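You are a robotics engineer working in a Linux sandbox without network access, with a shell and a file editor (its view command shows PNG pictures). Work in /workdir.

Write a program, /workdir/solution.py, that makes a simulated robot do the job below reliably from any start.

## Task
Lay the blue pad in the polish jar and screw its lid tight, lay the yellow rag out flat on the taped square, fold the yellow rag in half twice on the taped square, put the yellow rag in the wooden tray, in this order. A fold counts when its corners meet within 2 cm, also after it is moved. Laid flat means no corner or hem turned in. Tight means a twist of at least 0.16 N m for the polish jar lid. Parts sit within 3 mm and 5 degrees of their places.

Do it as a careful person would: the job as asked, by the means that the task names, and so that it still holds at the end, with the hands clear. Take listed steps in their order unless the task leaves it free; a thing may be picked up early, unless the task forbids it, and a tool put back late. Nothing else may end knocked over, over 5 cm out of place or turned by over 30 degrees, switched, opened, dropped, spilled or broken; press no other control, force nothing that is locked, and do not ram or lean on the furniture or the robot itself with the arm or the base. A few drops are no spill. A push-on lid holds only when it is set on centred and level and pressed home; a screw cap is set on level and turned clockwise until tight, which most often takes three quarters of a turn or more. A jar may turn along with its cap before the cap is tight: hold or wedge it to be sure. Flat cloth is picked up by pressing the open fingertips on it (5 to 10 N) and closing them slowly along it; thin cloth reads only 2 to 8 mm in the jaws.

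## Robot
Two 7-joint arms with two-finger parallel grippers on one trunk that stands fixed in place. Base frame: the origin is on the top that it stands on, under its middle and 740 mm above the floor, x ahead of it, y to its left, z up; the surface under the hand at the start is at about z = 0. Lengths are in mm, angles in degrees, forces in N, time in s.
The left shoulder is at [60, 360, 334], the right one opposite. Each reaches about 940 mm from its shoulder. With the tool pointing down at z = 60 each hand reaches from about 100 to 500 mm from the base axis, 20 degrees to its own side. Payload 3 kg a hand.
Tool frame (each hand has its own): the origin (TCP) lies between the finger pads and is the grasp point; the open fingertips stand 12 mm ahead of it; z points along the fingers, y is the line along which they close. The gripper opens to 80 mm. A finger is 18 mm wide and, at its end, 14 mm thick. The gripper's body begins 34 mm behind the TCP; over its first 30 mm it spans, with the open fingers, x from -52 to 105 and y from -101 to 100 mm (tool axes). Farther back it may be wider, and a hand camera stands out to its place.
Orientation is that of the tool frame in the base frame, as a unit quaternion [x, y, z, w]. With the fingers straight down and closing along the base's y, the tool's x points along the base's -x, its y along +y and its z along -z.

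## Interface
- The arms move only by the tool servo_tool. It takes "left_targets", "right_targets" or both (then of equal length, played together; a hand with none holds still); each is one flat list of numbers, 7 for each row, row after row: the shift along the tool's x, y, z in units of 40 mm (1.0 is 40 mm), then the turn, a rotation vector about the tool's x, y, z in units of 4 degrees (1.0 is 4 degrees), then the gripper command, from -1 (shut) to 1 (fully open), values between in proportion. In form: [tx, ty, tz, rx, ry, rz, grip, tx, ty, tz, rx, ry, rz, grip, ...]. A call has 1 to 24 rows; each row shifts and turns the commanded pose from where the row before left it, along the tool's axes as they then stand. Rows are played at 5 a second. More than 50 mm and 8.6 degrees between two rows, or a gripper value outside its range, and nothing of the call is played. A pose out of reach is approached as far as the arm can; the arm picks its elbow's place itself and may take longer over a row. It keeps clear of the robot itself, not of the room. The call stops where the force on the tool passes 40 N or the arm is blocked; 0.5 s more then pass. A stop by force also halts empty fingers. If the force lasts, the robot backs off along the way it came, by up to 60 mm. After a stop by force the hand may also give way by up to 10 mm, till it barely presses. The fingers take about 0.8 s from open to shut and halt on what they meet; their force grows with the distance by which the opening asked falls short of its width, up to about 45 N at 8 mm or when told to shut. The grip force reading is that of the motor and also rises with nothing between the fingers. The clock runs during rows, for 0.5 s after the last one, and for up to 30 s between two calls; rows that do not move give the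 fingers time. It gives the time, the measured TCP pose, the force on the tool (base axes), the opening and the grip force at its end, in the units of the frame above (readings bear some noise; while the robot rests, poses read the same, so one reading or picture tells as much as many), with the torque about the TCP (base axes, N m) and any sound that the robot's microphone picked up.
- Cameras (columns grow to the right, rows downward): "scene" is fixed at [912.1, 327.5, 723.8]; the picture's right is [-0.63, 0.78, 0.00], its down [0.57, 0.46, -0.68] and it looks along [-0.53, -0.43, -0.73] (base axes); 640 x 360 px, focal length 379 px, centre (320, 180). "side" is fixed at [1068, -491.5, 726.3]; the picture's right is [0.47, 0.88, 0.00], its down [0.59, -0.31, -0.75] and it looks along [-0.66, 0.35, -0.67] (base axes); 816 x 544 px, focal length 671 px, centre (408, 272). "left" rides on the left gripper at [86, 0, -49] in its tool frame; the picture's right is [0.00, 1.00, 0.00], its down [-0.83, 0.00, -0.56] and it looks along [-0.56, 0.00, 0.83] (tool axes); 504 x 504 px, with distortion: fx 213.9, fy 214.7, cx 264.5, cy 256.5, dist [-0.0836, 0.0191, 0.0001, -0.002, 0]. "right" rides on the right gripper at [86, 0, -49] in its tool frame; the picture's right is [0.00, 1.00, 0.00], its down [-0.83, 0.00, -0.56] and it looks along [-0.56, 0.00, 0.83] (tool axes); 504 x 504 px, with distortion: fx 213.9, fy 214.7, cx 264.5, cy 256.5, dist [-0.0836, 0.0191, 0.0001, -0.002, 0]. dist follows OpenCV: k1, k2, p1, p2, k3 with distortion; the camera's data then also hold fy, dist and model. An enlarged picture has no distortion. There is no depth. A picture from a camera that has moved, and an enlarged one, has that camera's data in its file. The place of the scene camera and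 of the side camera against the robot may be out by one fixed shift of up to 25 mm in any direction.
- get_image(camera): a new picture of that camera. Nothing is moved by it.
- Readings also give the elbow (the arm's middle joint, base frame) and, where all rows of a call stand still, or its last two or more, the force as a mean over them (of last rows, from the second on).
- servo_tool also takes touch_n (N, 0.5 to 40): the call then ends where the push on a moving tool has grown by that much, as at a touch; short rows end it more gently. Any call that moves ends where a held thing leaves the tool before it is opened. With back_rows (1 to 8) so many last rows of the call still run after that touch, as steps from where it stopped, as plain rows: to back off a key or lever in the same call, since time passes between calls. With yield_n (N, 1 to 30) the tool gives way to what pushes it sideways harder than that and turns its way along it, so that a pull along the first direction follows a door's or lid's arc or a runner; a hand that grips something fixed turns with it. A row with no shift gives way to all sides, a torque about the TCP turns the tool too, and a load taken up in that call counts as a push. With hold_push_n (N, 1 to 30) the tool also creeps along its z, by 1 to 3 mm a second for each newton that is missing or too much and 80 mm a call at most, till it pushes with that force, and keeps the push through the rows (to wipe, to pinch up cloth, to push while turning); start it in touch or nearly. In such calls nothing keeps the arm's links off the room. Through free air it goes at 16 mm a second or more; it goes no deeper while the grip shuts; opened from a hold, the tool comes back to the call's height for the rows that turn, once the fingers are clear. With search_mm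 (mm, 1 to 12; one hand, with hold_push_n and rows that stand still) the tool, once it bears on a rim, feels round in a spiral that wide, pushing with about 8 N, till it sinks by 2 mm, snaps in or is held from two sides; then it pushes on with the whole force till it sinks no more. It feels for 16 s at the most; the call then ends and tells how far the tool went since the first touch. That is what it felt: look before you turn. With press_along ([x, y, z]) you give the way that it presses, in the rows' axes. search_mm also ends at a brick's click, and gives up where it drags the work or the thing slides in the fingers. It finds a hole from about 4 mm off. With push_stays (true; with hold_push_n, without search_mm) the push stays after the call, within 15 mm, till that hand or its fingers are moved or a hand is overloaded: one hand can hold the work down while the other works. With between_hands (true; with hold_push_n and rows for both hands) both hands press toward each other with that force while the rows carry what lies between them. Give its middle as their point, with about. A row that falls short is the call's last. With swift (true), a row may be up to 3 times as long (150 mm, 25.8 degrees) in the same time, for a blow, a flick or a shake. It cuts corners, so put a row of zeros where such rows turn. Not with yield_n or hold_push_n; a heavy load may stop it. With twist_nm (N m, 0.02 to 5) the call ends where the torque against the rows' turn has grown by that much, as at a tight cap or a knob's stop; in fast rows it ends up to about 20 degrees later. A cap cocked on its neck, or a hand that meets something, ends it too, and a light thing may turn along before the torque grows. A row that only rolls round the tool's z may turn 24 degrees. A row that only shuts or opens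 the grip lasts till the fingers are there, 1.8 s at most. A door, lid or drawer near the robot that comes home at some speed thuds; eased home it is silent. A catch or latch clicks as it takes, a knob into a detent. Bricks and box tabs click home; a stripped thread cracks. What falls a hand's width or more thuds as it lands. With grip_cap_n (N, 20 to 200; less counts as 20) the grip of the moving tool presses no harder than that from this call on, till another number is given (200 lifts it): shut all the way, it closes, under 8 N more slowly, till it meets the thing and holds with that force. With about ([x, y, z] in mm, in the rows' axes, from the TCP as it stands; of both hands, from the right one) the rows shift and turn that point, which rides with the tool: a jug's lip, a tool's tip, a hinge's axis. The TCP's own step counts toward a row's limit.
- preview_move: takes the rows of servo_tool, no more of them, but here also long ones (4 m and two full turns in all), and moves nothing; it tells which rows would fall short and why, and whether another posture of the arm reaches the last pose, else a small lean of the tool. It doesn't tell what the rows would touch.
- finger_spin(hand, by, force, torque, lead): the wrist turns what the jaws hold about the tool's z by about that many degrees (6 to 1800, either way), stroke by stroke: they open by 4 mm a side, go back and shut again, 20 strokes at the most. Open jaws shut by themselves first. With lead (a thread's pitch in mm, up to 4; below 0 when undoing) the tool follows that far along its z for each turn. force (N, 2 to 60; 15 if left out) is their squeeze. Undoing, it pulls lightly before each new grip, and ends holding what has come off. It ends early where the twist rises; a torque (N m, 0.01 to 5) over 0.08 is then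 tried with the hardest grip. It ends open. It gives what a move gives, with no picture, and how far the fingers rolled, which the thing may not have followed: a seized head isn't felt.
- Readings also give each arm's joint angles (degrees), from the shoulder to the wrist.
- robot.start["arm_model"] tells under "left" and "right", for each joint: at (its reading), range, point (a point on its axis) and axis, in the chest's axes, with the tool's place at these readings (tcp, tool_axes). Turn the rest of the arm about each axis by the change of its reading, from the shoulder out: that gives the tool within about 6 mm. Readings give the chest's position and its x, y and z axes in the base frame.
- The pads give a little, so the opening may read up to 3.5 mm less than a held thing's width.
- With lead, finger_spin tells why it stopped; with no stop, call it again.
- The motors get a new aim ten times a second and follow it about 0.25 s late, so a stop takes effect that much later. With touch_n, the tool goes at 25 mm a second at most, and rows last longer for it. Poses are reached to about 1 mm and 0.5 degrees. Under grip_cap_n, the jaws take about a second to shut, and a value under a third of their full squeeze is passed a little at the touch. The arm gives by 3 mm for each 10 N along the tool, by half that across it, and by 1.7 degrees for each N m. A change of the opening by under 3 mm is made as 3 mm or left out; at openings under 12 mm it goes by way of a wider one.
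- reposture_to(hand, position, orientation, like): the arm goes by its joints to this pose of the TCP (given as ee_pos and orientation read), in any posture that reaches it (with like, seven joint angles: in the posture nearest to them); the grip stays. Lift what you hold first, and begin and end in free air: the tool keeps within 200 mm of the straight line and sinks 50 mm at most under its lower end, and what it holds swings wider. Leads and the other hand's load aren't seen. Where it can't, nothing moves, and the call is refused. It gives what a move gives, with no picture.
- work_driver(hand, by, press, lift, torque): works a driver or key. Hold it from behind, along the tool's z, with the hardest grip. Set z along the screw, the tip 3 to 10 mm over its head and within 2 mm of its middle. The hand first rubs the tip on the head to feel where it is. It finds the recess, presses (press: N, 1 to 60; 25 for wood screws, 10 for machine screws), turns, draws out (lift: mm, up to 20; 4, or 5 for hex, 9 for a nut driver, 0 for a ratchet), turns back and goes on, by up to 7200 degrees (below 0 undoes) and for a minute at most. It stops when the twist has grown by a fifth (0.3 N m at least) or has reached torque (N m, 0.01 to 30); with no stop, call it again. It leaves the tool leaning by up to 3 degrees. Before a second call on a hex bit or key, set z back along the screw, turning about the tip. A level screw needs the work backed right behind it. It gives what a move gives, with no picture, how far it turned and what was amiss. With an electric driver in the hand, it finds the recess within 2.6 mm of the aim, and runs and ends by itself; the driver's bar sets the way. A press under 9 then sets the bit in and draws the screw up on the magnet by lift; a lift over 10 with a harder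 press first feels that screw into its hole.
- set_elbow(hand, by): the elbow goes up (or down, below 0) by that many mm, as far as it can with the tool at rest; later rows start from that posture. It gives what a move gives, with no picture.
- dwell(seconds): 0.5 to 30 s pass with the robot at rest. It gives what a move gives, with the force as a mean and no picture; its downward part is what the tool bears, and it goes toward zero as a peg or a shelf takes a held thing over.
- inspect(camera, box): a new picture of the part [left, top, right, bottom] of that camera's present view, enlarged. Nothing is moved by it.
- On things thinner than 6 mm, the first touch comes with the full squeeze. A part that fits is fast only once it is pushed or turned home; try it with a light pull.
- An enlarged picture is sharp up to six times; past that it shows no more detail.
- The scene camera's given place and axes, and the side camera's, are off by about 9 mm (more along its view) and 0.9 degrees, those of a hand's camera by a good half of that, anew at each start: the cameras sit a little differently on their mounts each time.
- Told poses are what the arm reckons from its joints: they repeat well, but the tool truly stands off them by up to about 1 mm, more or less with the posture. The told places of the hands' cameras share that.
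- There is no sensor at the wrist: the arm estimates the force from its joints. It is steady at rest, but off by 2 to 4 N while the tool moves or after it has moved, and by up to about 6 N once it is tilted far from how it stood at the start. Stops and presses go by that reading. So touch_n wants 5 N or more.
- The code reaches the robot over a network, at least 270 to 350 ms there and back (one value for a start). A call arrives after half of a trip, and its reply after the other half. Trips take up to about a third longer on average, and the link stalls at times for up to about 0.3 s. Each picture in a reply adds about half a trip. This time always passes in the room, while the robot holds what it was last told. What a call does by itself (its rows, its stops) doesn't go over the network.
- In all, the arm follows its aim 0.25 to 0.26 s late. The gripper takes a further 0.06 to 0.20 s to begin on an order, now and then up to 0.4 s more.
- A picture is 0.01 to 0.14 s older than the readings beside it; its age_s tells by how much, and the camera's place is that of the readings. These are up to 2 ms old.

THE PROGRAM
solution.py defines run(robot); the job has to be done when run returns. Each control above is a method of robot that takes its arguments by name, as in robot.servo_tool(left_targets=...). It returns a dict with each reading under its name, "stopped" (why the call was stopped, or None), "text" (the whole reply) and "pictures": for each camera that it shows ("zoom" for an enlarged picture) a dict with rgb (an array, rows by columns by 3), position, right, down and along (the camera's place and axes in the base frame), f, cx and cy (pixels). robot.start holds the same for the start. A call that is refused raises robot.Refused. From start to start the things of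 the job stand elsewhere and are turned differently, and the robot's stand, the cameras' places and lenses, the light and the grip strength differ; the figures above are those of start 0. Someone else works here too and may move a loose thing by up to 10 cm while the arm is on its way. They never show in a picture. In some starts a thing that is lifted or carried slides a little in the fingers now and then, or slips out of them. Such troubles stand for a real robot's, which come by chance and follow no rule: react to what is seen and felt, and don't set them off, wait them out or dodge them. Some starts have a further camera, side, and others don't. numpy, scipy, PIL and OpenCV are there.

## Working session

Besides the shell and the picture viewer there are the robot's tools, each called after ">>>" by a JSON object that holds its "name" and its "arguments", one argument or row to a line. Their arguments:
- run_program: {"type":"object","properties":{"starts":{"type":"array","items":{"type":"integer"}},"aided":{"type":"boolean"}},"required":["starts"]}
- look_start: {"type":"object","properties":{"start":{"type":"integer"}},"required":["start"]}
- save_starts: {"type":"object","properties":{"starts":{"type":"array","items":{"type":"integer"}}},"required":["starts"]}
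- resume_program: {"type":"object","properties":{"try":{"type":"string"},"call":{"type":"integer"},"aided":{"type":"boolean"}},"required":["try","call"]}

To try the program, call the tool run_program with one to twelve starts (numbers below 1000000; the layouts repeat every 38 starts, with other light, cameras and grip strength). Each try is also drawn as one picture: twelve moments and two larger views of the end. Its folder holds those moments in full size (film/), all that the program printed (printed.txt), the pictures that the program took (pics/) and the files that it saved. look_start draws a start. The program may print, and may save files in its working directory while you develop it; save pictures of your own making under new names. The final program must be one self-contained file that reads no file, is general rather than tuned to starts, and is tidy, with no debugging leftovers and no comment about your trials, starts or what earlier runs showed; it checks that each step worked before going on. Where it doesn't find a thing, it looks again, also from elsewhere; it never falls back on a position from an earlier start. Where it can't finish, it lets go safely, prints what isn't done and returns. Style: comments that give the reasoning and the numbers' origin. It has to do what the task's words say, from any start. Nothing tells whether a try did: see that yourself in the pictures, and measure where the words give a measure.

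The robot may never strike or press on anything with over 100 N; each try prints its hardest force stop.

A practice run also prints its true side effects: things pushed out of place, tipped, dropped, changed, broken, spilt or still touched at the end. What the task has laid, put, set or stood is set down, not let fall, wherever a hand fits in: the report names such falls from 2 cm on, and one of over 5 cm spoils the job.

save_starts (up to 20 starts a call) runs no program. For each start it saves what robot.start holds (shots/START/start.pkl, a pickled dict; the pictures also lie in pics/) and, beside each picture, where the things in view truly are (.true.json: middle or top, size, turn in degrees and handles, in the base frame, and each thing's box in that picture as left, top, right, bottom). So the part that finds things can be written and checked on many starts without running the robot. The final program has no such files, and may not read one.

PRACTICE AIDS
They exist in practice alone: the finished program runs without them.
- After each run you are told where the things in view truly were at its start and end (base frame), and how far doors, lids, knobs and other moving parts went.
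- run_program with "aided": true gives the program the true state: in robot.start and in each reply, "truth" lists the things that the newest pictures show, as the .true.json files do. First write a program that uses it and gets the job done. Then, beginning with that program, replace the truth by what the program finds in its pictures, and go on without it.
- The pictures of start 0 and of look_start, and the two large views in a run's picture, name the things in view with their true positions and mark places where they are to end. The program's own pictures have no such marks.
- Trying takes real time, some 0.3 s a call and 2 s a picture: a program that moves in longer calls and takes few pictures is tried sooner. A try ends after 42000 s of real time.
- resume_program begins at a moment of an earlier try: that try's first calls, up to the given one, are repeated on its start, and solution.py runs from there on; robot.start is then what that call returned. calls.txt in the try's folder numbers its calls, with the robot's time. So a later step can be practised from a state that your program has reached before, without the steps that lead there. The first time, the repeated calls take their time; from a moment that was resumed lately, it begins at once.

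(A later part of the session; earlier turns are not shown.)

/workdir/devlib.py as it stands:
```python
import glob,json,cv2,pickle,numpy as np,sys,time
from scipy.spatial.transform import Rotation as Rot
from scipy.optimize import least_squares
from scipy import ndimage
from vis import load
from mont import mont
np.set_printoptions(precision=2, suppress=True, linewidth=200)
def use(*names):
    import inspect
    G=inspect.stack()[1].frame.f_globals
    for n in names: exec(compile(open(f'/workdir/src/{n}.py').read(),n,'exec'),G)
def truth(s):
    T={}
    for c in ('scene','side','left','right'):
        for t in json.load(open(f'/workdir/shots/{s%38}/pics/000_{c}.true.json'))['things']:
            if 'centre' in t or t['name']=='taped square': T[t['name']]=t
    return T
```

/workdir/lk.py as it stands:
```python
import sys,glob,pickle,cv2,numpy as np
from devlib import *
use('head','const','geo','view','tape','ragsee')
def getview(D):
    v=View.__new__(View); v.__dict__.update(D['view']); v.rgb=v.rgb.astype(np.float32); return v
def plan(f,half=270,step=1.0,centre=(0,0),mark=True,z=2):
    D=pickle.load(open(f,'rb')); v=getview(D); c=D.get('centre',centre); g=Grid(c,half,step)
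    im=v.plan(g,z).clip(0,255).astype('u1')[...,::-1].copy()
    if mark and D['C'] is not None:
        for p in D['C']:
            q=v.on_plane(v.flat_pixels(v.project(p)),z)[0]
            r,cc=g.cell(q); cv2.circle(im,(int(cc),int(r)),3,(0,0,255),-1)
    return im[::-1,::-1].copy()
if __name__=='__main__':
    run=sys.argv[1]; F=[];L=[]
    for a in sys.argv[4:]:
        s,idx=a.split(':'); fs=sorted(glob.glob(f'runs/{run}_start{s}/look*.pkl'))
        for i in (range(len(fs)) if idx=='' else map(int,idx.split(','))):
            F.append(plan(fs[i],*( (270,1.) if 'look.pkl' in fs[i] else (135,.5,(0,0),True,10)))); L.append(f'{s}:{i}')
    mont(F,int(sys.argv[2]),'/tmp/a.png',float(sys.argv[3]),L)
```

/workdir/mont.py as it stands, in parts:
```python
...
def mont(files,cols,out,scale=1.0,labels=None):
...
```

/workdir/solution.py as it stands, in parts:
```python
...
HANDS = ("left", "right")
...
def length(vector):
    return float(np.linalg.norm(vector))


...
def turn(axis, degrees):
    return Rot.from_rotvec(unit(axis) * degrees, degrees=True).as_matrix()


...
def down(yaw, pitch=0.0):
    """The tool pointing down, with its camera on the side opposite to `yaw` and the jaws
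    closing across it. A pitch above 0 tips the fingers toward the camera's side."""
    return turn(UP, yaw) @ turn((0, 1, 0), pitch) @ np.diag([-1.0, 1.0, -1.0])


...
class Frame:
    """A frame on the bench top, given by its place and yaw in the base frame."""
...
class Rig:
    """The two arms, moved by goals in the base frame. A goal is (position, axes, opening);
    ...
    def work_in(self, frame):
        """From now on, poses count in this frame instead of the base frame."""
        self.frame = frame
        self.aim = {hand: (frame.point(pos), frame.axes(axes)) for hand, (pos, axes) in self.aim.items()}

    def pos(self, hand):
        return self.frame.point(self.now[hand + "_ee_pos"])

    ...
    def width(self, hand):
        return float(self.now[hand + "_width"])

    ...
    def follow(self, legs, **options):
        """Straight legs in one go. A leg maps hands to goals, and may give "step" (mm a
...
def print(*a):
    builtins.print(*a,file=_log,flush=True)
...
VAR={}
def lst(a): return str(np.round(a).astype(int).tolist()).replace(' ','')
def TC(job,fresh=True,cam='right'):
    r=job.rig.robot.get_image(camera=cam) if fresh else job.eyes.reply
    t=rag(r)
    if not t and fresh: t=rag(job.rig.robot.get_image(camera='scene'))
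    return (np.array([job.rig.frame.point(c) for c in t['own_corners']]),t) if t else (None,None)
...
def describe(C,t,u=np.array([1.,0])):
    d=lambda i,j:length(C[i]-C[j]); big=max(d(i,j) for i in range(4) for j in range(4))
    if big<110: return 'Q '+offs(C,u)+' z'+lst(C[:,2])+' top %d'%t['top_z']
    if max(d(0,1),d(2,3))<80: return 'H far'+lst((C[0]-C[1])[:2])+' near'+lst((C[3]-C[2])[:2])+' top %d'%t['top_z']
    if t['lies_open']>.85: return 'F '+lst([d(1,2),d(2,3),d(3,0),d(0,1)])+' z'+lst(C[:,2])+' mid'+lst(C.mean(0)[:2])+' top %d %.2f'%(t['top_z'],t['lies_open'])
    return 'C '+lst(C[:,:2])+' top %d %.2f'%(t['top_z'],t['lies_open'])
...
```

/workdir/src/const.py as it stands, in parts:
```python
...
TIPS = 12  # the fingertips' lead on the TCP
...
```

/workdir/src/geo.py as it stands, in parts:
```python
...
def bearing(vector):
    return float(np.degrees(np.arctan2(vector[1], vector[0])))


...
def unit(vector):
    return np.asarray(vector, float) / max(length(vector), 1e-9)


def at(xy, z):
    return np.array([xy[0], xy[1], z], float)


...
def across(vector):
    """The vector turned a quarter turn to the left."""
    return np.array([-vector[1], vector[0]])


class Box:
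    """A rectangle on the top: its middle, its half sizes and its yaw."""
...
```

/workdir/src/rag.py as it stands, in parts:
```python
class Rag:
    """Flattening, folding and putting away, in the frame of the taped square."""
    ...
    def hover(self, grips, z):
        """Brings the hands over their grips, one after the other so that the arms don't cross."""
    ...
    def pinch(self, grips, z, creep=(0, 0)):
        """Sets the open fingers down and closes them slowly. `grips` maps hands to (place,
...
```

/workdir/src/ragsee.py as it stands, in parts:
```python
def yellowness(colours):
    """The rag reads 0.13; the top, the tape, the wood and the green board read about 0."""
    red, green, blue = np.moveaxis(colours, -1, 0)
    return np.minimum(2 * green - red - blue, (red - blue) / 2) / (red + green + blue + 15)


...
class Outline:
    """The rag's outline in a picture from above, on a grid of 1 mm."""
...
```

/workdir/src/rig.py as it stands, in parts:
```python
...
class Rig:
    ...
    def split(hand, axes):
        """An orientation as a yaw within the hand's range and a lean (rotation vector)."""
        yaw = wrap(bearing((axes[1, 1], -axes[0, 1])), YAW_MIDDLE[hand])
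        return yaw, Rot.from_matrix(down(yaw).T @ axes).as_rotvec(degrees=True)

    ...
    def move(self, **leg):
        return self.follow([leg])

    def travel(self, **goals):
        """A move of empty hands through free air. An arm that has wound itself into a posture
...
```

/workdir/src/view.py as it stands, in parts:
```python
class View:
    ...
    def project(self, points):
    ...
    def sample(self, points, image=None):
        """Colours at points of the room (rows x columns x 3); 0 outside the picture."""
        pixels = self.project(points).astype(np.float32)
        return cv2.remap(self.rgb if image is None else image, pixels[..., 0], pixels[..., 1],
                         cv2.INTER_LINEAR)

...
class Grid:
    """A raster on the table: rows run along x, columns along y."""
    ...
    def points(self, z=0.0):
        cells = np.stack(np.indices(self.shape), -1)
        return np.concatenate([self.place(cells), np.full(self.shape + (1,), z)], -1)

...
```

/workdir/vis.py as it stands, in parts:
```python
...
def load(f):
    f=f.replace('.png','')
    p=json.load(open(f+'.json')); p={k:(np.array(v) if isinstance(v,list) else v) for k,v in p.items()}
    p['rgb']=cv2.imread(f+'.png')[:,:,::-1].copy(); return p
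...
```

```bash
cd /workdir; cat > src/m35.py <<'EOF'
def run(robot):
    g=Rig(robot); g.work_in(Frame(VAR['sq'],0)); g.opening={h:0 for h in HANDS}
    size=VAR['size']; hang=size/2-21
    half=length((g.pos('left')-g.pos('right'))[:2])/2
    class J: pass
    j=J(); j.rig=g
    def show(tag):
        C,t=TC(j,True,'scene')
        if not t: C,t=TC(j,True,'left')
        if not hasattr(j,'order'):
            # 0 far right, 1 far left, 2 near left, 3 near right as given
            j.order=VAR['order']
        C=C[j.order]
        print(tag,describe(C,t),'at',lst(C.mean(0)),'w%.1f %.1f'%(g.width('left'),g.width('right')))
    def leg(x, z, roll=0, **options):
        lean, deeper = turn((0, 1, 0), roll), np.array([12, 0, 0] if roll else [0, 0, 12])
        return dict(left=(np.array([x, 30 + half, z]), lean @ down(-90)),
                    right=(np.array([x, 30 - half, z]) - deeper, lean @ down(90)), **options)
    def rehang(s):
        x=g.aim['left'][0][0]
        g.follow([leg(x-40,100,step=25),leg(-47-s,hang+50,step=25,rest=3)])
    def lay(s=0,z=32.5,roll=30,step=12,tail=0):
        g.follow([leg(-135-s, hang + 28, step=48), leg(-100-s, hang - 5, step=49), leg(-55-s, hang - 26, step=49),
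                    leg(hang - 103-s, z+8, roll, step=25), leg(hang - 75, z, roll, step=step)])
    def release():
        g.follow([dict({hand: (None, None, 30) for hand in HANDS}, rest=1), leg(hang - 40, 62.5, 30, step=15), leg(hang - 40, 130, 30)])
    try:
        print('half',half,lst(g.pos('left')),lst(g.pos('right'))); show('hang')
        experiment(**locals())
    except Exception: print(__import__('traceback').format_exc())
EOF
cat > src/x.py <<'EOF'
VAR.update(sq=(480,-140),size=334,order=[0,1,2,3])
def experiment(g,show,lay,rehang,release,leg,hang,**k):
    lay(); show('base held')
    for s in (25,50):
        rehang(s); show(' hang'); lay(s); show('s%d held'%s)
    release(); show('released')
EOF
F=""; for n in head const geo view tape rig eyes round polish ragsee rag dev dev2 dev3 main dev4 m35 x; do F="$F src/$n.py"; done; echo "cat $F > solution.py" > bx.sh; bash bx.sh; python - <<'EOF'
import pickle,glob,numpy as np
for s in (111,108):
    fs=sorted(glob.glob(f'/workdir/runs/042_start{s}/look*_look.pkl'))
    for f in fs[-4:]:
        D=pickle.load(open(f,'rb')); C=D['C']; O=np.array(D['t']['own_corners'])
        print(f[-20:],C.round().tolist(),O.round().tolist())
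EOF
```

```text
t111/look08_look.pkl [[172.0, -186.0, 1.0], [181.0, 191.0, 1.0], [-151.0, 197.0, 5.0], [-165.0, -177.0, 4.0]] [[663.0, 51.0, 1.0], [331.0, 57.0, 5.0], [316.0, -317.0, 4.0], [653.0, -326.0, 1.0]]
t111/look11_look.pkl [[165.0, -89.0, 1.0], [168.0, -83.0, 2.0], [-169.0, -86.0, 6.0], [-172.0, -89.0, 8.0]] [[649.0, -223.0, 2.0], [312.0, -226.0, 6.0], [309.0, -229.0, 8.0], [646.0, -229.0, 1.0]]
t111/look14_look.pkl [[-66.0, -76.0, 3.0], [-80.0, -70.0, 1.0], [-87.0, -67.0, 10.0], [-85.0, -70.0, 10.0]] [[401.0, -210.0, 1.0], [394.0, -207.0, 10.0], [396.0, -210.0, 10.0], [415.0, -216.0, 3.0]]
t111/look16_look.pkl [[-62.0, -287.0, 9.0], [-57.0, -281.0, 9.0], [-56.0, -280.0, 19.0], [-59.0, -281.0, 19.0]] [[424.0, -421.0, 9.0], [425.0, -420.0, 19.0], [422.0, -421.0, 19.0], [419.0, -427.0, 9.0]]
t108/look05_look.pkl [[177.0, -190.0, 2.0], [201.0, 147.0, 1.0], [-174.0, 171.0, 1.0], [-198.0, -162.0, 3.0]] [[306.0, -19.0, 1.0], [283.0, -352.0, 3.0], [658.0, -380.0, 2.0], [681.0, -43.0, 1.0]]
t108/look08_look.pkl [[185.0, -91.0, 3.0], [187.0, -89.0, 1.0], [-191.0, -88.0, 2.0], [-191.0, -91.0, 5.0]] [[290.0, -278.0, 2.0], [290.0, -281.0, 5.0], [666.0, -281.0, 3.0], [668.0, -279.0, 1.0]]
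t108/look11_look.pkl [[-69.0, -66.0, 1.0], [-82.0, -60.0, 1.0], [-85.0, -63.0, 7.0], [-83.0, -64.0, 8.0]] [[396.0, -253.0, 7.0], [398.0, -254.0, 8.0], [412.0, -256.0, 1.0], [399.0, -250.0, 1.0]]
t108/look13_look.pkl [[-41.0, -282.0, 7.0], [-36.0, -273.0, 7.0], [-38.0, -271.0, 12.0], [-36.0, -272.0, 15.0]] [[443.0, -461.0, 12.0], [445.0, -462.0, 15.0], [440.0, -472.0, 7.0], [445.0, -463.0, 7.0]]
```

```bash
cd /workdir; sed -i 's/order=\[0,1,2,3\]/order=[3,0,1,2]/' src/x.py; bash bx.sh
```

```text
(no output)
```

>>> {"name": "resume_program", "arguments": {
  "try": "042_start111",
  "call": 181,
  "aided": true
}}

```text
start 111: the program ran to its end; ended at 457 s after 13 calls; force stops 0; side effects: none; picture: runs/045_start111/film.png
truly, at the start (base frame, mm): polish jar middle [468.0, 154.0, 38.0], turned 175.0 degrees; blue polish pad middle [548.0, 147.0, 20.0], turned 175.0 degrees; polish jar lid middle [652.0, 112.0, 17.0], turned -39.0 degrees; yellow rag middle [472.0, -135.0, 19.0], its own corners [[579.0, -167.0, 1.0], [546.0, -86.0, 1.0], [496.0, -42.0, 24.0], [334.0, -226.0, 2.0]], 29% lying open; taped square top [480.0, -140.0, 0.0], turned 90.0 degrees; wooden tray top [497.0, -493.0, 6.0], turned 85.0 degrees; polish board middle [548.0, 147.0, 6.0], turned 175.0 degrees; wooden tray middle [497.0, -493.0, 20.0], turned 85.0 degrees
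truly, at the end (base frame, mm): polish jar middle [467.0, 153.0, 38.0], turned -119.0 degrees; blue polish pad middle [464.0, 154.0, 53.0], turned 120.0 degrees; polish jar lid middle [467.0, 153.0, 60.0], turned 45.0 degrees; yellow rag middle [480.0, -121.0, 4.0], its own corners [[399.0, -210.0, 2.0], [392.0, -205.0, 8.0], [393.0, -207.0, 9.0], [412.0, -215.0, 3.0]], 26% lying open; taped square top [480.0, -140.0, 0.0], turned 90.0 degrees; wooden tray top [497.0, -493.0, 6.0], turned 85.0 degrees; polish board middle [549.0, 147.0, 6.0], turned 175.0 degrees; wooden tray middle [497.0, -493.0, 20.0], turned 85.0 degrees
```

```bash
cd /workdir; cat runs/045_start111/log.txt
```

```text
half 79.47359624428734 [71,110,33] [61,-49,33]
hang Q u[14,0,-7,-5] v[-7,0,3,-1] max 24 z[3,1,10,10] top 47 at [-78,-71,6] w3.3 4.6
base held Q u[14,0,-7,-5] v[-5,0,2,0] max 22 z[2,2,7,9] top 47 at [-80,-71,5] w3.3 4.6
 hang Q u[-1,0,-9,-17] v[-2,0,4,2] max 18 z[39,27,24,30] top 201 at [-64,-68,30] w3.1 4.4
s25 held Q u[14,0,-7,-6] v[-6,0,3,1] max 23 z[2,1,7,8] top 47 at [-81,-70,4] w3.3 4.4
 hang Q u[0,0,-8,-17] v[-1,0,5,2] max 19 z[39,27,24,30] top 200 at [-95,-68,30] w3.1 4.4
s50 held Q u[13,0,-7,-6] v[-5,0,5,3] max 22 z[3,2,8,9] top 47 at [-81,-69,6] w3.3 4.4
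released Q u[13,0,-7,-6] v[-5,0,5,3] max 22 z[3,2,8,9] top 19 at [-81,-69,6] w30.1 30.4
```

```bash
cd /workdir; cat > src/x.py <<'EOF'
VAR.update(sq=(480,-140),size=334,order=[3,0,1,2])
def experiment(g,show,lay,rehang,release,leg,hang,**k):
    release(); show('released')
    r=Rag(g,None,at((0,300),63)); r.tray=Box((30,-350),120,5)
    g.travel(left=r.PARKED['left'])
    edge=np.array([86.,21]); inward=np.array([-1.,0])
    for n in range(2):
        grip = (edge + inward * 7, bearing(inward) - 90, 46)
        r.hover({"right": grip}, 90)
        r.pinch({"right": grip}, TIPS + 2.3, inward * 21)
        start = g.aim["right"][0][:2]
        g.move(right=(at(start, 30),), step=6); show('scooped')
        for d in (20,40,70)[:3-2*n]:
            g.move(right=(at(start-inward*d, 30),), step=12,rest=2); show('drag %d'%d)
        g.follow([dict(right=(at(start-inward*(d-3), 26),None,22),rest=1),dict(right=(at(start-inward*(d+6), 66),),step=12)]); show('let go')
        g.move(right=(at(start,200),)); 
        C,t=TC(r); edge=np.array([C[:,0].mean()+166,21]); print(t)
EOF
bash bx.sh
```

```text
(no output)
```

>>> {"name": "resume_program", "arguments": {
  "try": "042_start111",
  "call": 181,
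  "aided": true
}}

```text
start 111: the program ran to its end; ended at 476 s after 32 calls; force stops 0; side effects: none; picture: runs/046_start111/film.png
truly, at the start (base frame, mm): polish jar middle [468.0, 154.0, 38.0], turned 175.0 degrees; blue polish pad middle [548.0, 147.0, 20.0], turned 175.0 degrees; polish jar lid middle [652.0, 112.0, 17.0], turned -39.0 degrees; yellow rag middle [472.0, -135.0, 19.0], its own corners [[579.0, -167.0, 1.0], [546.0, -86.0, 1.0], [496.0, -42.0, 24.0], [334.0, -226.0, 2.0]], 29% lying open; taped square top [480.0, -140.0, 0.0], turned 90.0 degrees; wooden tray top [497.0, -493.0, 6.0], turned 85.0 degrees; polish board middle [548.0, 147.0, 6.0], turned 175.0 degrees; wooden tray middle [497.0, -493.0, 20.0], turned 85.0 degrees
truly, at the end (base frame, mm): polish jar middle [467.0, 153.0, 38.0], turned -119.0 degrees; polish jar lid middle [467.0, 153.0, 60.0], turned 45.0 degrees; yellow rag middle [549.0, -120.0, 4.0], its own corners [[466.0, -206.0, 1.0], [460.0, -202.0, 10.0], [463.0, -205.0, 10.0], [480.0, -213.0, 3.0]], 25% lying open; taped square top [480.0, -140.0, 0.0], turned 90.0 degrees; wooden tray top [497.0, -493.0, 6.0], turned 85.0 degrees; polish board middle [549.0, 147.0, 6.0], turned 175.0 degrees; wooden tray middle [497.0, -493.0, 20.0], turned 85.0 degrees
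```

```bash
cd /workdir; cat runs/046_start111/log.txt | cut -c1-400
```

```text
half 79.47359624428734 [71,110,33] [61,-49,33]
hang Q u[14,0,-7,-5] v[-7,0,3,-1] max 24 z[3,1,10,10] top 47 at [-78,-71,6] w3.3 4.6
released Q u[14,0,-7,-5] v[-6,0,3,-1] max 23 z[3,1,10,10] top 19 at [-78,-71,6] w30.1 29.7
   pinch z14.3 w4.4
scooped Q u[14,0,-7,-5] v[-7,0,4,0] max 24 z[3,1,10,10] top 40 at [-88,-70,6] w80.1 4.4
drag 20 Q u[14,0,-6,-4] v[-7,0,3,-1] max 23 z[3,1,10,10] top 40 at [-70,-67,6] w80.1 4.4
drag 40 Q u[14,0,-6,-5] v[-8,0,3,-1] max 23 z[3,1,10,10] top 40 at [-50,-66,6] w80.1 4.4
drag 70 Q u[14,0,-6,-5] v[-7,0,4,0] max 23 z[3,1,10,10] top 40 at [-21,-66,6] w80.1 4.4
let go Q u[13,0,-7,-5] v[-7,0,4,0] max 23 z[3,1,10,10] top 18 at [-22,-66,6] w80.1 22.4
{'name': 'yellow rag', 'centre': [541.0, -120.0, 4.0], 'corners': [[460.0, -18.0, 3.0], [453.0, -205.0, 10.0], [621.0, -211.0, 1.0], [627.0, -26.0, 16.0]], 'top_z': 18.0, 'own_corners': [[458.0, -205.0, 1.0], [451.0, -201.0, 10.0], [453.0, -205.0, 10.0], [471.0, -212.0, 3.0]], 'lies_open': 0.26}
   pinch z14.3 w4.2
scooped Q u[14,0,-5,-3] v[-8,0,3,0] max 23 z[3,1,10,10] top 42 at [-32,-67,6] w80.1 4.2
drag 20 Q u[14,0,-5,-3] v[-7,0,4,1] max 23 z[3,1,10,10] top 42 at [-12,-66,6] w80.1 4.2
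let go Q u[14,0,-6,-3] v[-7,0,4,1] max 23 z[3,1,10,10] top 18 at [-13,-66,6] w80.1 22.2
{'name': 'yellow rag', 'centre': [549.0, -120.0, 4.0], 'corners': [[469.0, -19.0, 3.0], [463.0, -205.0, 10.0], [630.0, -211.0, 1.0], [635.0, -26.0, 16.0]], 'top_z': 18.0, 'own_corners': [[466.0, -206.0, 1.0], [460.0, -202.0, 10.0], [463.0, -205.0, 10.0], [480.0, -213.0, 3.0]], 'lies_open': 0.25}
```

```bash
cd /workdir; cat > src/x.py <<'EOF'
VAR.update(sq=(480,-140),size=334,order=[3,0,1,2])
def experiment(g,show,lay,rehang,release,hang,half,**k):
    def leg(x, z, roll=0, flat=False, **options):
        lean, deeper = turn((0, 1, 0), roll), np.array([12, 0, 0] if flat else [0, 0, 12])
        return dict(left=(np.array([x, 30 + half, z]), lean @ down(-90)),
                    right=(np.array([x, 30 - half, z]) - deeper, lean @ down(90)), **options)
    for pre in (45,60,75):
        x=g.aim['left'][0][0]
        ok=g.follow([leg(x-40,100,30,step=25),leg(-47,hang+50,pre,step=25,rest=3)]); show(' hang %d %s'%(pre,ok))
        print(lst(g.now['left_joint angles']),lst(g.now['right_joint angles']))
        if not ok: break
        g.follow([leg(-135, hang + 28,pre, step=48), leg(-100, hang - 5,pre, step=49), leg(-55, hang - 26,pre, step=49),
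                    leg(hang - 103, 40.5, 30,True, step=25), leg(hang - 75, 32.5, 30,True, step=12)]); show('laid')
    release(); show('released')
EOF
bash bx.sh; python - <<'EOF'
import pickle
d=pickle.load(open('/workdir/shots/0/start.pkl','rb')) if __import__('os').path.exists('/workdir/shots/0/start.pkl') else None
print([j['range'] for j in d['arm_model']['left']['joints']] if d and 'joints' in d['arm_model']['left'] else d and d['arm_model']['left'])
EOF
```

```text
{'at': [14.23, -4.35, 7.31, 127.54, 0.64, 56.74, 21.11], 'range': [[-164.0, 164.0], [-99.0, 99.0], [-164.0, 164.0], [6.0, 174.0], [-164.0, 164.0], [-33.0, 179.0], [-209.0, 119.0]], 'point': [[60.0, 360.0, 0.0], [60.0, 360.0, 0.0], [36.7, 365.9, 315.1], [113.3, 335.7, 321.3], [454.6, 202.5, 180.0], [454.6, 202.5, 180.0], [536.8, 170.7, 73.0]], 'axis': [[0.0, 0.0, -1.0], [0.2459, 0.9693, 0.0], [0.0736, -0.0187, -0.9971], [0.3668, 0.9302, 0.0097], [-0.7801, 0.302, 0.5479], [0.3612, 0.9325, 0.0003], [-0.0008, 0.0, 1.0]], 'slides': [False, False, False, False, False, False, False], 'tcp': [536.9, 170.7, -27.0], 'tool_axes': [[-1.0, 0.0011, -0.0008], [0.0011, 1.0, 0.0], [0.0008, 0.0, -1.0]]}
```

>>> {"name": "resume_program", "arguments": {
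  "try": "042_start111",
  "call": 181,
  "aided": true
}}

```text
start 111: the program ran to its end; ended at 458 s after 15 calls; force stops 0; side effects: none; picture: runs/047_start111/film.png
truly, at the start (base frame, mm): polish jar middle [468.0, 154.0, 38.0], turned 175.0 degrees; blue polish pad middle [548.0, 147.0, 20.0], turned 175.0 degrees; polish jar lid middle [652.0, 112.0, 17.0], turned -39.0 degrees; yellow rag middle [472.0, -135.0, 19.0], its own corners [[579.0, -167.0, 1.0], [546.0, -86.0, 1.0], [496.0, -42.0, 24.0], [334.0, -226.0, 2.0]], 29% lying open; taped square top [480.0, -140.0, 0.0], turned 90.0 degrees; wooden tray top [497.0, -493.0, 6.0], turned 85.0 degrees; polish board middle [548.0, 147.0, 6.0], turned 175.0 degrees; wooden tray middle [497.0, -493.0, 20.0], turned 85.0 degrees
truly, at the end (base frame, mm): polish jar middle [467.0, 153.0, 38.0], turned -119.0 degrees; polish jar lid middle [467.0, 153.0, 60.0], turned 45.0 degrees; yellow rag middle [484.0, -123.0, 3.0], its own corners [[401.0, -214.0, 1.0], [400.0, -205.0, 13.0], [409.0, -214.0, 8.0], [413.0, -215.0, 2.0]], 27% lying open; taped square top [480.0, -140.0, 0.0], turned 90.0 degrees; wooden tray top [497.0, -493.0, 6.0], turned 85.0 degrees; polish board middle [549.0, 147.0, 6.0], turned 175.0 degrees; wooden tray middle [497.0, -493.0, 20.0], turned 85.0 degrees
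```

```bash
cd /workdir; cat runs/047_start111/log.txt | cut -c1-400
```

```text
half 79.47359624428734 [71,110,33] [61,-49,33]
hang Q u[14,0,-7,-5] v[-7,0,3,-1] max 24 z[3,1,10,10] top 47 at [-78,-71,6] w3.3 4.6
 hang 45 True Q u[2,0,-13,-14] v[4,0,6,-2] max 17 z[40,33,34,43] top 199 at [-63,-69,38] w3.3 4.6
[-7,43,54,100,-2,85,-41] [6,15,13,122,10,86,-76]
laid Q u[14,0,-2,0] v[-7,0,4,-1] max 21 z[3,2,11,10] top 47 at [-81,-69,6] w3.3 4.6
 hang 60 True Q u[3,0,-13,-21] v[8,0,10,0] max 26 z[44,39,41,53] top 198 at [-67,-70,44] w3.3 4.6
[-4,52,51,89,4,98,-41] [6,25,11,112,12,101,-75]
laid Q u[13,0,-2,3] v[-4,0,6,0] max 20 z[3,2,12,9] top 47 at [-78,-70,6] w3.1 4.6
 hang 75 True Q u[2,0,-14,-27] v[10,0,11,0] max 34 z[46,45,45,61] top 197 at [-69,-71,49] w3.3 4.4
[-2,62,50,79,9,111,-38] [6,35,11,102,14,115,-74]
laid Q u[11,0,-2,8] v[-2,0,8,-1] max 19 z[2,2,13,8] top 48 at [-74,-73,6] w3.1 4.4
released Q u[12,0,-1,8] v[-1,0,9,0] max 19 z[2,1,13,8] top 22 at [-74,-72,6] w30.1 30.4
```

```bash
cd /workdir; cat > t_side.py <<'EOF'
import sys,glob,pickle,numpy as np,cv2
from lk import *
F=[];L=[]
for s in (103,110):
  for f in sorted(glob.glob(f'runs/042_start{s}/look*_side*.pkl')):
    D=pickle.load(open(f,'rb')); v=getview(D)
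    if D['C'] is None or D['C'][:,2].max()<12: continue
    im=v.rgb.clip(0,255).astype('u1')[...,::-1].copy()
    for p in D['C']:
        q=v.project(p); cv2.putText(im,'%d'%p[2],(int(q[0])+8,int(q[1])),0,.4,(0,0,255))
    F.append(im); L.append(f[13:16]+f.split('/')[-1][4:-4])
print(len(F)); mont(F[:6],3,'/tmp/a.png',1.0,L[:6])
EOF
python t_side.py; grep -h gaps runs/042_start*/log.txt
```

```text
6
  gaps [4,1,0,8] z [2,4,2,1]
  gaps [10,4,0,2] z [1,2,1,1]
  gaps [6,1,3,6] z [1,3,2,2]
  gaps [4,1,2,1] z [1,3,5,1]
  gaps [3,4,2,7] z [1,1,1,1]
  gaps [10,7,3,1] z [1,3,1,1]
  gaps [4,9,4,7] z [1,17,14,1]
  gaps [5,7,2,8] z [1,2,2,1]
  gaps [10,4,2,1] z [1,1,1,1]
  gaps [7,2,1,2] z [1,1,1,1]
  gaps [5,1,2,7] z [2,1,1,1]
  gaps [4,4,3,8] z [6,1,3,1]
  gaps [11,3,1,1] z [1,5,1,6]
  gaps [3,7,1,8] z [1,1,1,1]
  gaps [11,6,1,0] z [1,1,1,1]
  gaps [3,3,3,5] z [1,1,6,1]
  gaps [6,3,4,3] z [1,1,3,2]
  gaps [4,1,3,9] z [1,1,1,1]
  gaps [10,3,5,2] z [1,1,1,1]
  gaps [5,0,1,9] z [1,1,2,1]
  gaps [8,2,1,17] z [4,6,9,20]
  gaps [15,2,9,3] z [20,8,4,6]
  gaps [15,4,18,6] z [8,3,1,1]
  gaps [4,4,3,7] z [3,1,2,1]
  gaps [10,4,1,8] z [1,4,3,2]
  gaps [4,6,0,6] z [1,5,4,1]
```

View /tmp/a.png

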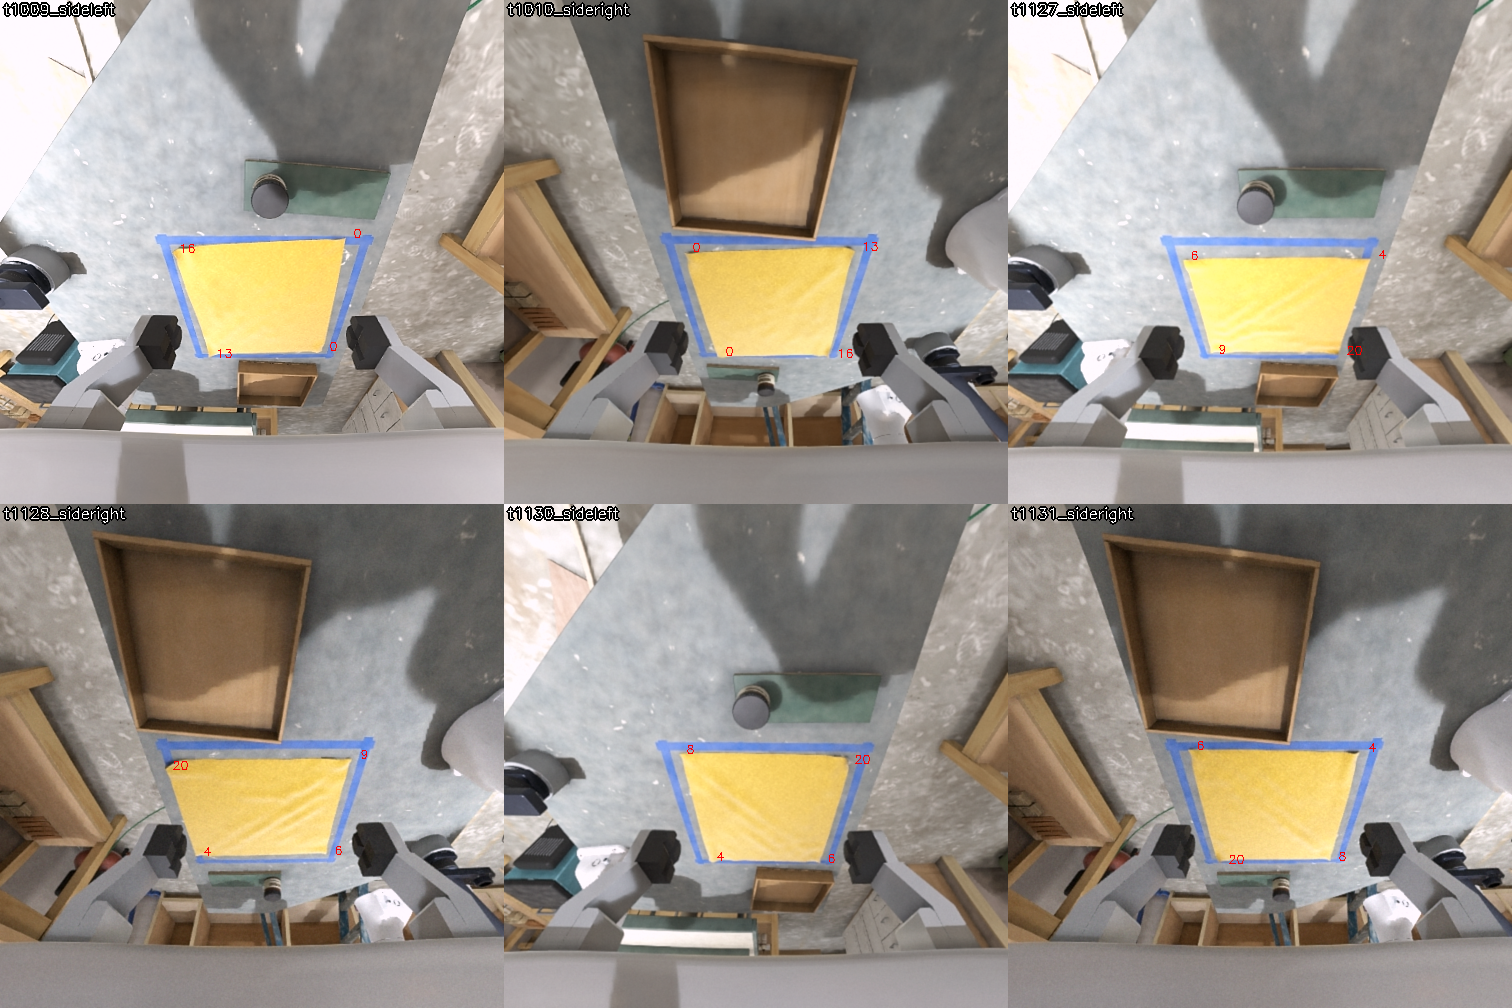

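```bash
cd /workdir; cat > t_side.py <<'EOF'
import sys,glob,pickle,numpy as np,cv2
from lk import *
R=[]
for f in sorted(glob.glob(f'runs/042_start*/look*_side*.pkl')):
    D=pickle.load(open(f,'rb')); v=getview(D)
    if D['C'] is None: continue
    K=D['corners']; P=Outline(v,Grid((0,0),330)).points
    side=2 if 'left' in f else 0
    a,b=K[side],K[side+1]; out=-across(unit(b-a)); off=(P-a)@out; al=(P-a)@unit(b-a); L=length(b-a)
    near=off>-25
    base=np.percentile(off[near&(al>40)&(al<L-40)],25)
    for c,m in ((a,al<30),(b,al>L-30)):
        z=D['C'][np.linalg.norm(D['C'][:,:2]-c,axis=1).argmin()]
        R.append((z[2],off[near&m].max()-base,base,length(z[:2]-c),f[14:17]+':'+f.split('look')[1][:2]))
R.sort()
for r in R[-32:]: print('z%.0f rise %.1f base %.1f d%.0f %s'%r)
print('rest',np.round(np.percentile([r[1] for r in R[:-32]],[0,50,90,100]),1),np.round(np.percentile([r[2] for r in R],[0,50,100]),1))
EOF
python t_side.py
```

```text
Traceback (most recent call last):
  File "/workdir/t_side.py", line 14, in <module>
    R.append((z[2],off[near&m].max()-base,base,length(z[:2]-c),f[14:17]+':'+f.split('look')[1][:2]))
                   ~~~~~~~~~~~~~~~^^
ValueError: zero-size array to reduction operation maximum which has no identity
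```

```bash
cd /workdir; sed -i 's/off\[near&m\].max()-base/off[m].max()-base/' t_side.py; python t_side.py
```

```text
Traceback (most recent call last):
  File "/workdir/t_side.py", line 11, in <module>
    base=np.percentile(off[near&(al>40)&(al<L-40)],25)
IndexError: index -1 is out of bounds for axis 0 with size 0
```

```bash
cd /workdir; cat > t_side.py <<'EOF'
import sys,glob,pickle,numpy as np,cv2
from lk import *
R=[];F=[];Ls=[]
for f in sorted(glob.glob(f'runs/042_start*/look*_side*.pkl')):
    D=pickle.load(open(f,'rb')); v=getview(D)
    if D['C'] is None: continue
    K=D['corners']; P=Outline(v,Grid((0,0),330)).points
    side=2 if 'left' in f else 0
    a,b=K[side],K[side+1]; out=-across(unit(b-a)); off=(P-a)@out; al=(P-a)@unit(b-a); L=length(b-a)
    near=off>-25
    if (near&(al>40)&(al<L-40)).sum()<200 or not (near&(al<30)).any() or not (near&(al>L-30)).any():
        F.append(v.rgb.clip(0,255).astype('u1')[...,::-1].copy()); F.append(plan(f,250,1.)[:504,:504]); Ls+=[f[14:17],'']; continue
    base=np.percentile(off[near&(al>40)&(al<L-40)],25)
    for c,m in ((a,al<30),(b,al>L-30)):
        z=D['C'][np.linalg.norm(D['C'][:,:2]-c,axis=1).argmin()]
        R.append((z[2],off[near&m].max()-base,base,length(z[:2]-c),f[14:17]+':'+f.split('look')[1][:2]))
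R.sort()
for r in R[-22:]: print('z%.0f rise %.1f base %.1f d%.0f %s'%r)
print('rest',np.round(np.percentile([r[1] for r in R[:-22]],[0,50,90,100]),1),np.round(np.percentile([r[2] for r in R],[0,50,100]),1))
print(Ls); F=[cv2.resize(x,(400,400)) for x in F]; mont(F[:8],4,'/tmp/a.png',1.0,Ls[:8])
EOF
python t_side.py
```

```text
z1 rise 6.7 base -8.9 d7 111:10
z1 rise 7.1 base -16.7 d6 105:02
z1 rise -16.9 base -7.8 d7 110:07
z1 rise -13.5 base -9.6 d8 110:03
z1 rise 1.8 base -9.6 d5 110:03
z1 rise 11.6 base -7.8 d4 110:07
z2 rise 5.9 base -8.4 d6 101:03
z2 rise 11.0 base -5.4 d4 101:07
z2 rise 12.3 base -10.2 d3 104:04
z2 rise 8.2 base -8.0 d3 111:06
z3 rise 15.9 base -7.8 d5 103:07
z3 rise 2.5 base -8.0 d6 111:06
z3 rise 3.9 base -8.6 d2 106:09
z3 rise 26.3 base -21.0 d5 110:41
z4 rise -2.9 base -5.6 d8 111:07
z4 rise 8.1 base -10.7 d5 111:09
z4 rise 2.5 base -11.5 d2 110:28
z5 rise 6.9 base -14.8 d4 102:03
z5 rise 26.7 base -8.9 d5 111:10
z6 rise 5.6 base -11.5 d5 110:28
z8 rise 25.9 base -21.0 d7 110:41
z17 rise 21.4 base -15.0 d6 103:10
rest [-15.6  -2.7   7.5  18.5] [-21.   -9.6  -5.4]
['101', '', '101', '', '101', '', '102', '', '103', '', '103', '', '103', '', '103', '', '104', '', '104', '', '106', '', '106', '', '106', '', '106', '', '106', '', '107', '', '107', '', '107', '', '107', '', '108', '', '108', '', '108', '', '108', '', '110', '', '110', '', '110', '', '110', '', '110', '', '110', '', '110', '', '110', '', '111', '', '111', '']
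```

View /tmp/a.png

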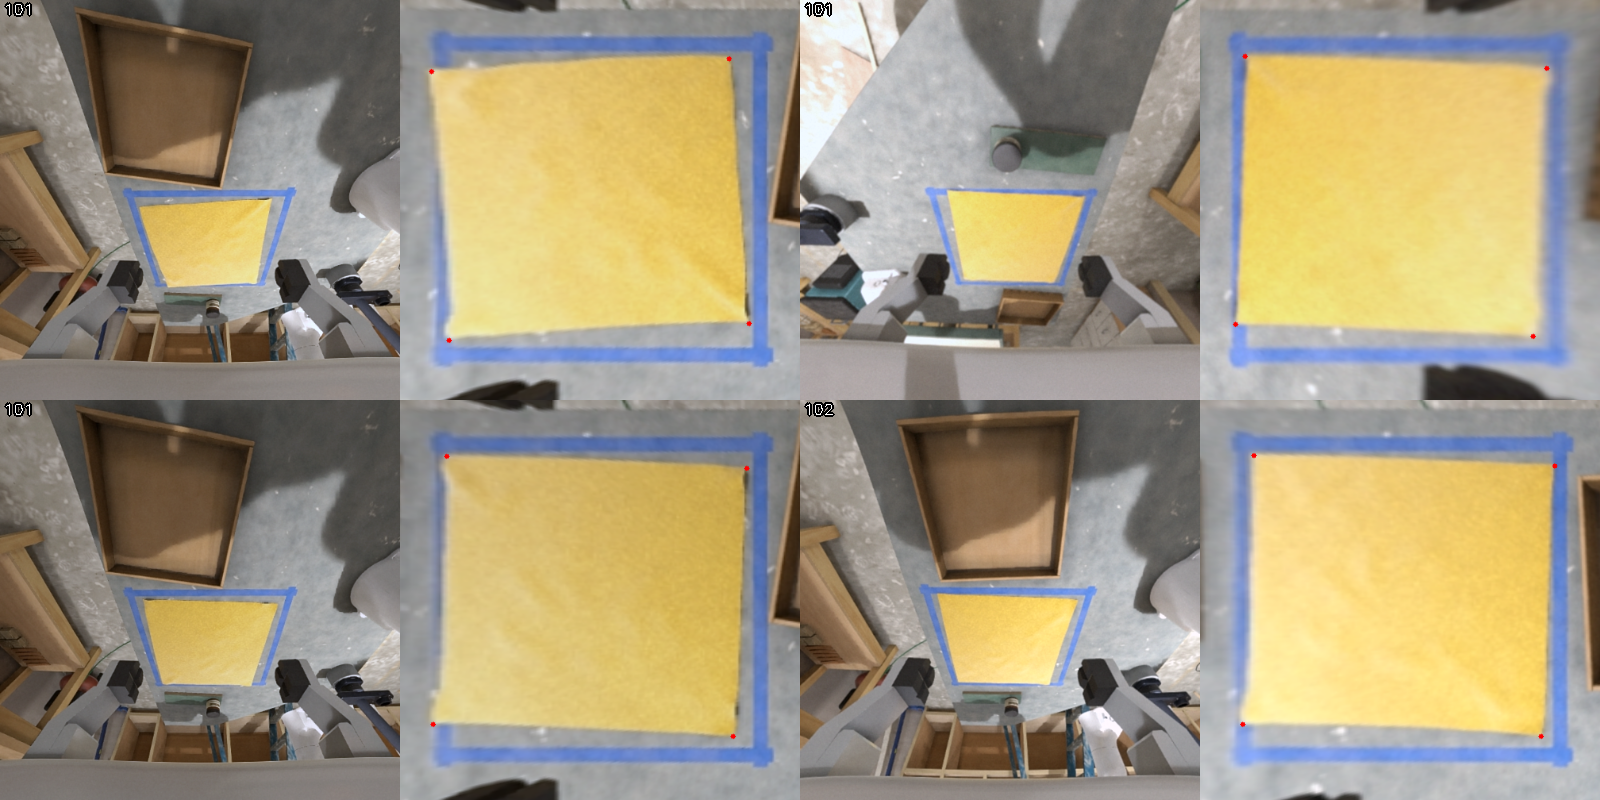

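```bash
cd /workdir; cat > t_side.py <<'EOF'
import sys,glob,pickle,numpy as np,cv2
from lk import *
R=[];F=[];Ls=[]
def profile(v,a,b):
    way=unit(b-a); s=np.arange(-20,length(b-a)+20,1.); d=np.arange(-45,60,1.)
    P=a+s[:,None,None]*way-d[None,:,None]*across(way)
    col=v.sample(np.dstack([P,np.full(P.shape[:2],2.)]))
    y=cv2.GaussianBlur(np.maximum(yellowness(col),0),(0,0),1.5)
    ref=np.median(y[30:-30,:20])
    on=y>ref/2
    edge=np.where(on.any(1),d[len(d)-1-np.argmax(on[:,::-1],axis=1)],-45)
    return s,edge,col,ref
for f in sorted(glob.glob(f'runs/042_start*/look*_side*.pkl')):
    D=pickle.load(open(f,'rb')); v=getview(D)
    if D['C'] is None: continue
    K=D['corners']
    side=2 if 'left' in f else 0
    a,b=K[side],K[side+1]; s,e,col,ref=profile(v,a,b); L=length(b-a)
    base=np.median(e[(s>40)&(s<L-40)])
    for c,m in ((a,s<30),(b,s>L-30)):
        z=D['C'][np.linalg.norm(D['C'][:,:2]-c,axis=1).argmin()]
        R.append((z[2],e[m].max()-base,base,length(z[:2]-c),ref,f[14:17]+':'+f.split('look')[1][:2],col[m][:50].clip(0,255).astype('u1')[...,::-1]))
R.sort(key=lambda r:r[0])
for r in R[-16:]: print('z%.0f rise %.1f base %.1f d%.0f ref %.2f %s'%r[:6])
print('rest',np.round(np.percentile([r[1] for r in R[:-16]],[0,50,90,100]),1),np.round(np.percentile([r[2] for r in R],[0,50,100]),1))
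S=R[-10:]+sorted(R[:-10],key=lambda r:-r[1])[:10]
mont([cv2.resize(r[6],(315,150)) for r in S],5,'/tmp/a.png',1.0,['z%d r%d'%r[:2] for r in S])
EOF
python t_side.py
```

```text
z4 rise 15.0 base -5.0 d4 ref 0.07 110:30
z5 rise 2.0 base -7.0 d4 ref 0.08 102:03
z5 rise -6.0 base -6.0 d2 ref 0.07 106:13
z5 rise 25.0 base -4.0 d5 ref 0.08 111:10
z6 rise 1.0 base -5.0 d5 ref 0.08 106:10
z6 rise 1.0 base -5.0 d5 ref 0.07 106:12
z6 rise 3.0 base 0.0 d5 ref 0.08 108:03
z6 rise 0.5 base -2.5 d5 ref 0.08 110:28
z6 rise 1.0 base -5.0 d5 ref 0.07 110:30
z8 rise 4.0 base -6.0 d3 ref 0.07 110:31
z8 rise 10.0 base -2.0 d7 ref 0.07 110:41
z9 rise 4.0 base 1.0 d5 ref 0.07 110:27
z14 rise 12.0 base -2.0 d2 ref 0.08 103:09
z17 rise 14.0 base -5.0 d6 ref 0.08 103:10
z20 rise 11.0 base 1.0 d13 ref 0.07 110:27
z20 rise 13.0 base -6.0 d18 ref 0.07 110:31
rest [-9.  3. 11. 65.] [-7. -4.  1.]
```

View /tmp/a.png

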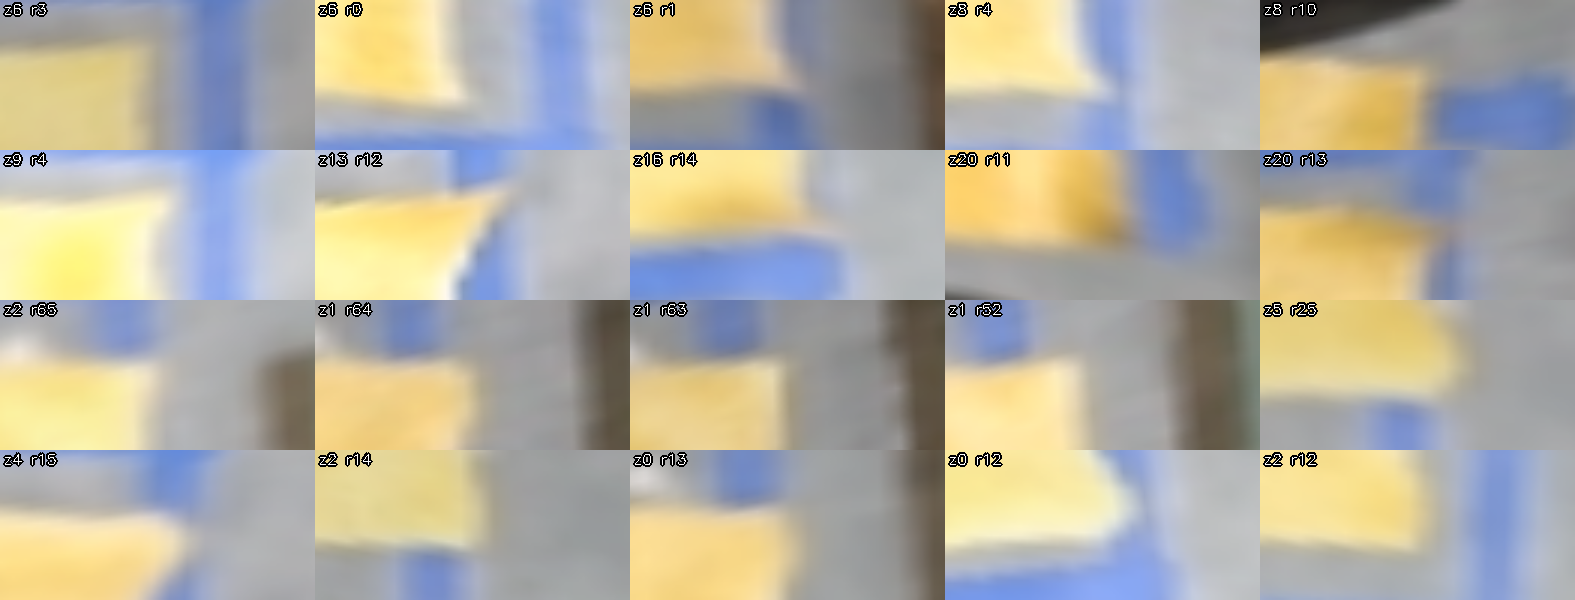

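```bash
cd /workdir; cat > t_side.py <<'EOF'
import sys,glob,pickle,numpy as np,cv2
from lk import *
R=[]
for d in sorted(glob.glob('runs/042_start*')):
  for f in sorted(glob.glob(d+'/look*.pkl')):
    D=pickle.load(open(f,'rb'))
    if f.endswith('_look.pkl'): T=D; continue
    if '_side' not in f or D['C'] is None: continue
    v=getview(D); g=Grid((0,0),330); top=Outline(getview(T),g); so=Outline(v,g); K=top.corners
    for i in ((0,1) if 'left' in f else (2,3)):
        c=K[i]; z=D['C'][np.linalg.norm(D['C'][:,:2]-c,axis=1).argmin()]
        out=unit(np.sign(c)); tip=top.points[(top.points@out).argmax()]; stip=so.points[(so.points@out).argmax()]
        nearp=top.points[np.linalg.norm(top.points-c,axis=1)<25]
        dist=[-cv2.pointPolygonTest(so.points.astype('f4'),p,True) for p in nearp.tolist()]
        cols=v.plan(Grid(c,35,.5),2).clip(0,255).astype('u1')[::-1,::-1,::-1]; colt=getview(T).plan(Grid(c,35,.5),2).clip(0,255).astype('u1')[::-1,::-1,::-1]
        R.append((z[2],max(dist),(tip-stip)@out,np.linalg.norm(so.points-c,axis=1).min(),length(z[:2]-c),i,f[14:17]+':'+f.split('look')[1][:2],np.hstack([colt,cols])))
R.sort(key=lambda r:r[0])
for r in R[-10:]: print('z%.0f out %.1f diag %.1f old %.1f d%.0f c%d %s'%r[:7])
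for k in (1,2,3): print('rest',np.round(np.percentile([r[k] for r in R[:-10]],[0,50,90,97,100]),1))
S=R[-10:]+sorted(R[:-10],key=lambda r:-r[1])[:10]
mont([r[7] for r in S],5,'/tmp/a.png',1.0,['z%d o%d d%d'%r[:3] for r in S])
EOF
python t_side.py
```

```text
z6 out 1.4 diag 1.4 old 2.5 d5 c2 108:04
z6 out 2.8 diag 2.1 old 1.9 d5 c1 110:27
z6 out 2.0 diag 1.4 old 3.2 d5 c3 110:31
z8 out 2.8 diag 2.8 old 2.3 d3 c1 110:30
z8 out 11.0 diag 8.5 old 15.5 d7 c0 110:40
z9 out 4.5 diag 4.2 old 1.0 d5 c2 110:28
z14 out 8.1 diag 7.1 old 4.2 d2 c2 103:10
z17 out 8.1 diag 7.1 old 9.3 d6 c1 103:09
z20 out 14.2 diag 8.5 old 17.1 d13 c3 110:28
z20 out 6.0 diag 5.7 old 14.9 d18 c0 110:30
rest [ 0.   2.   5.6  8.2 10. ]
rest [-2.8  0.7  4.7  5.7  9.2]
rest [ 0.2  3.9  8.8 10.6 17.4]
```

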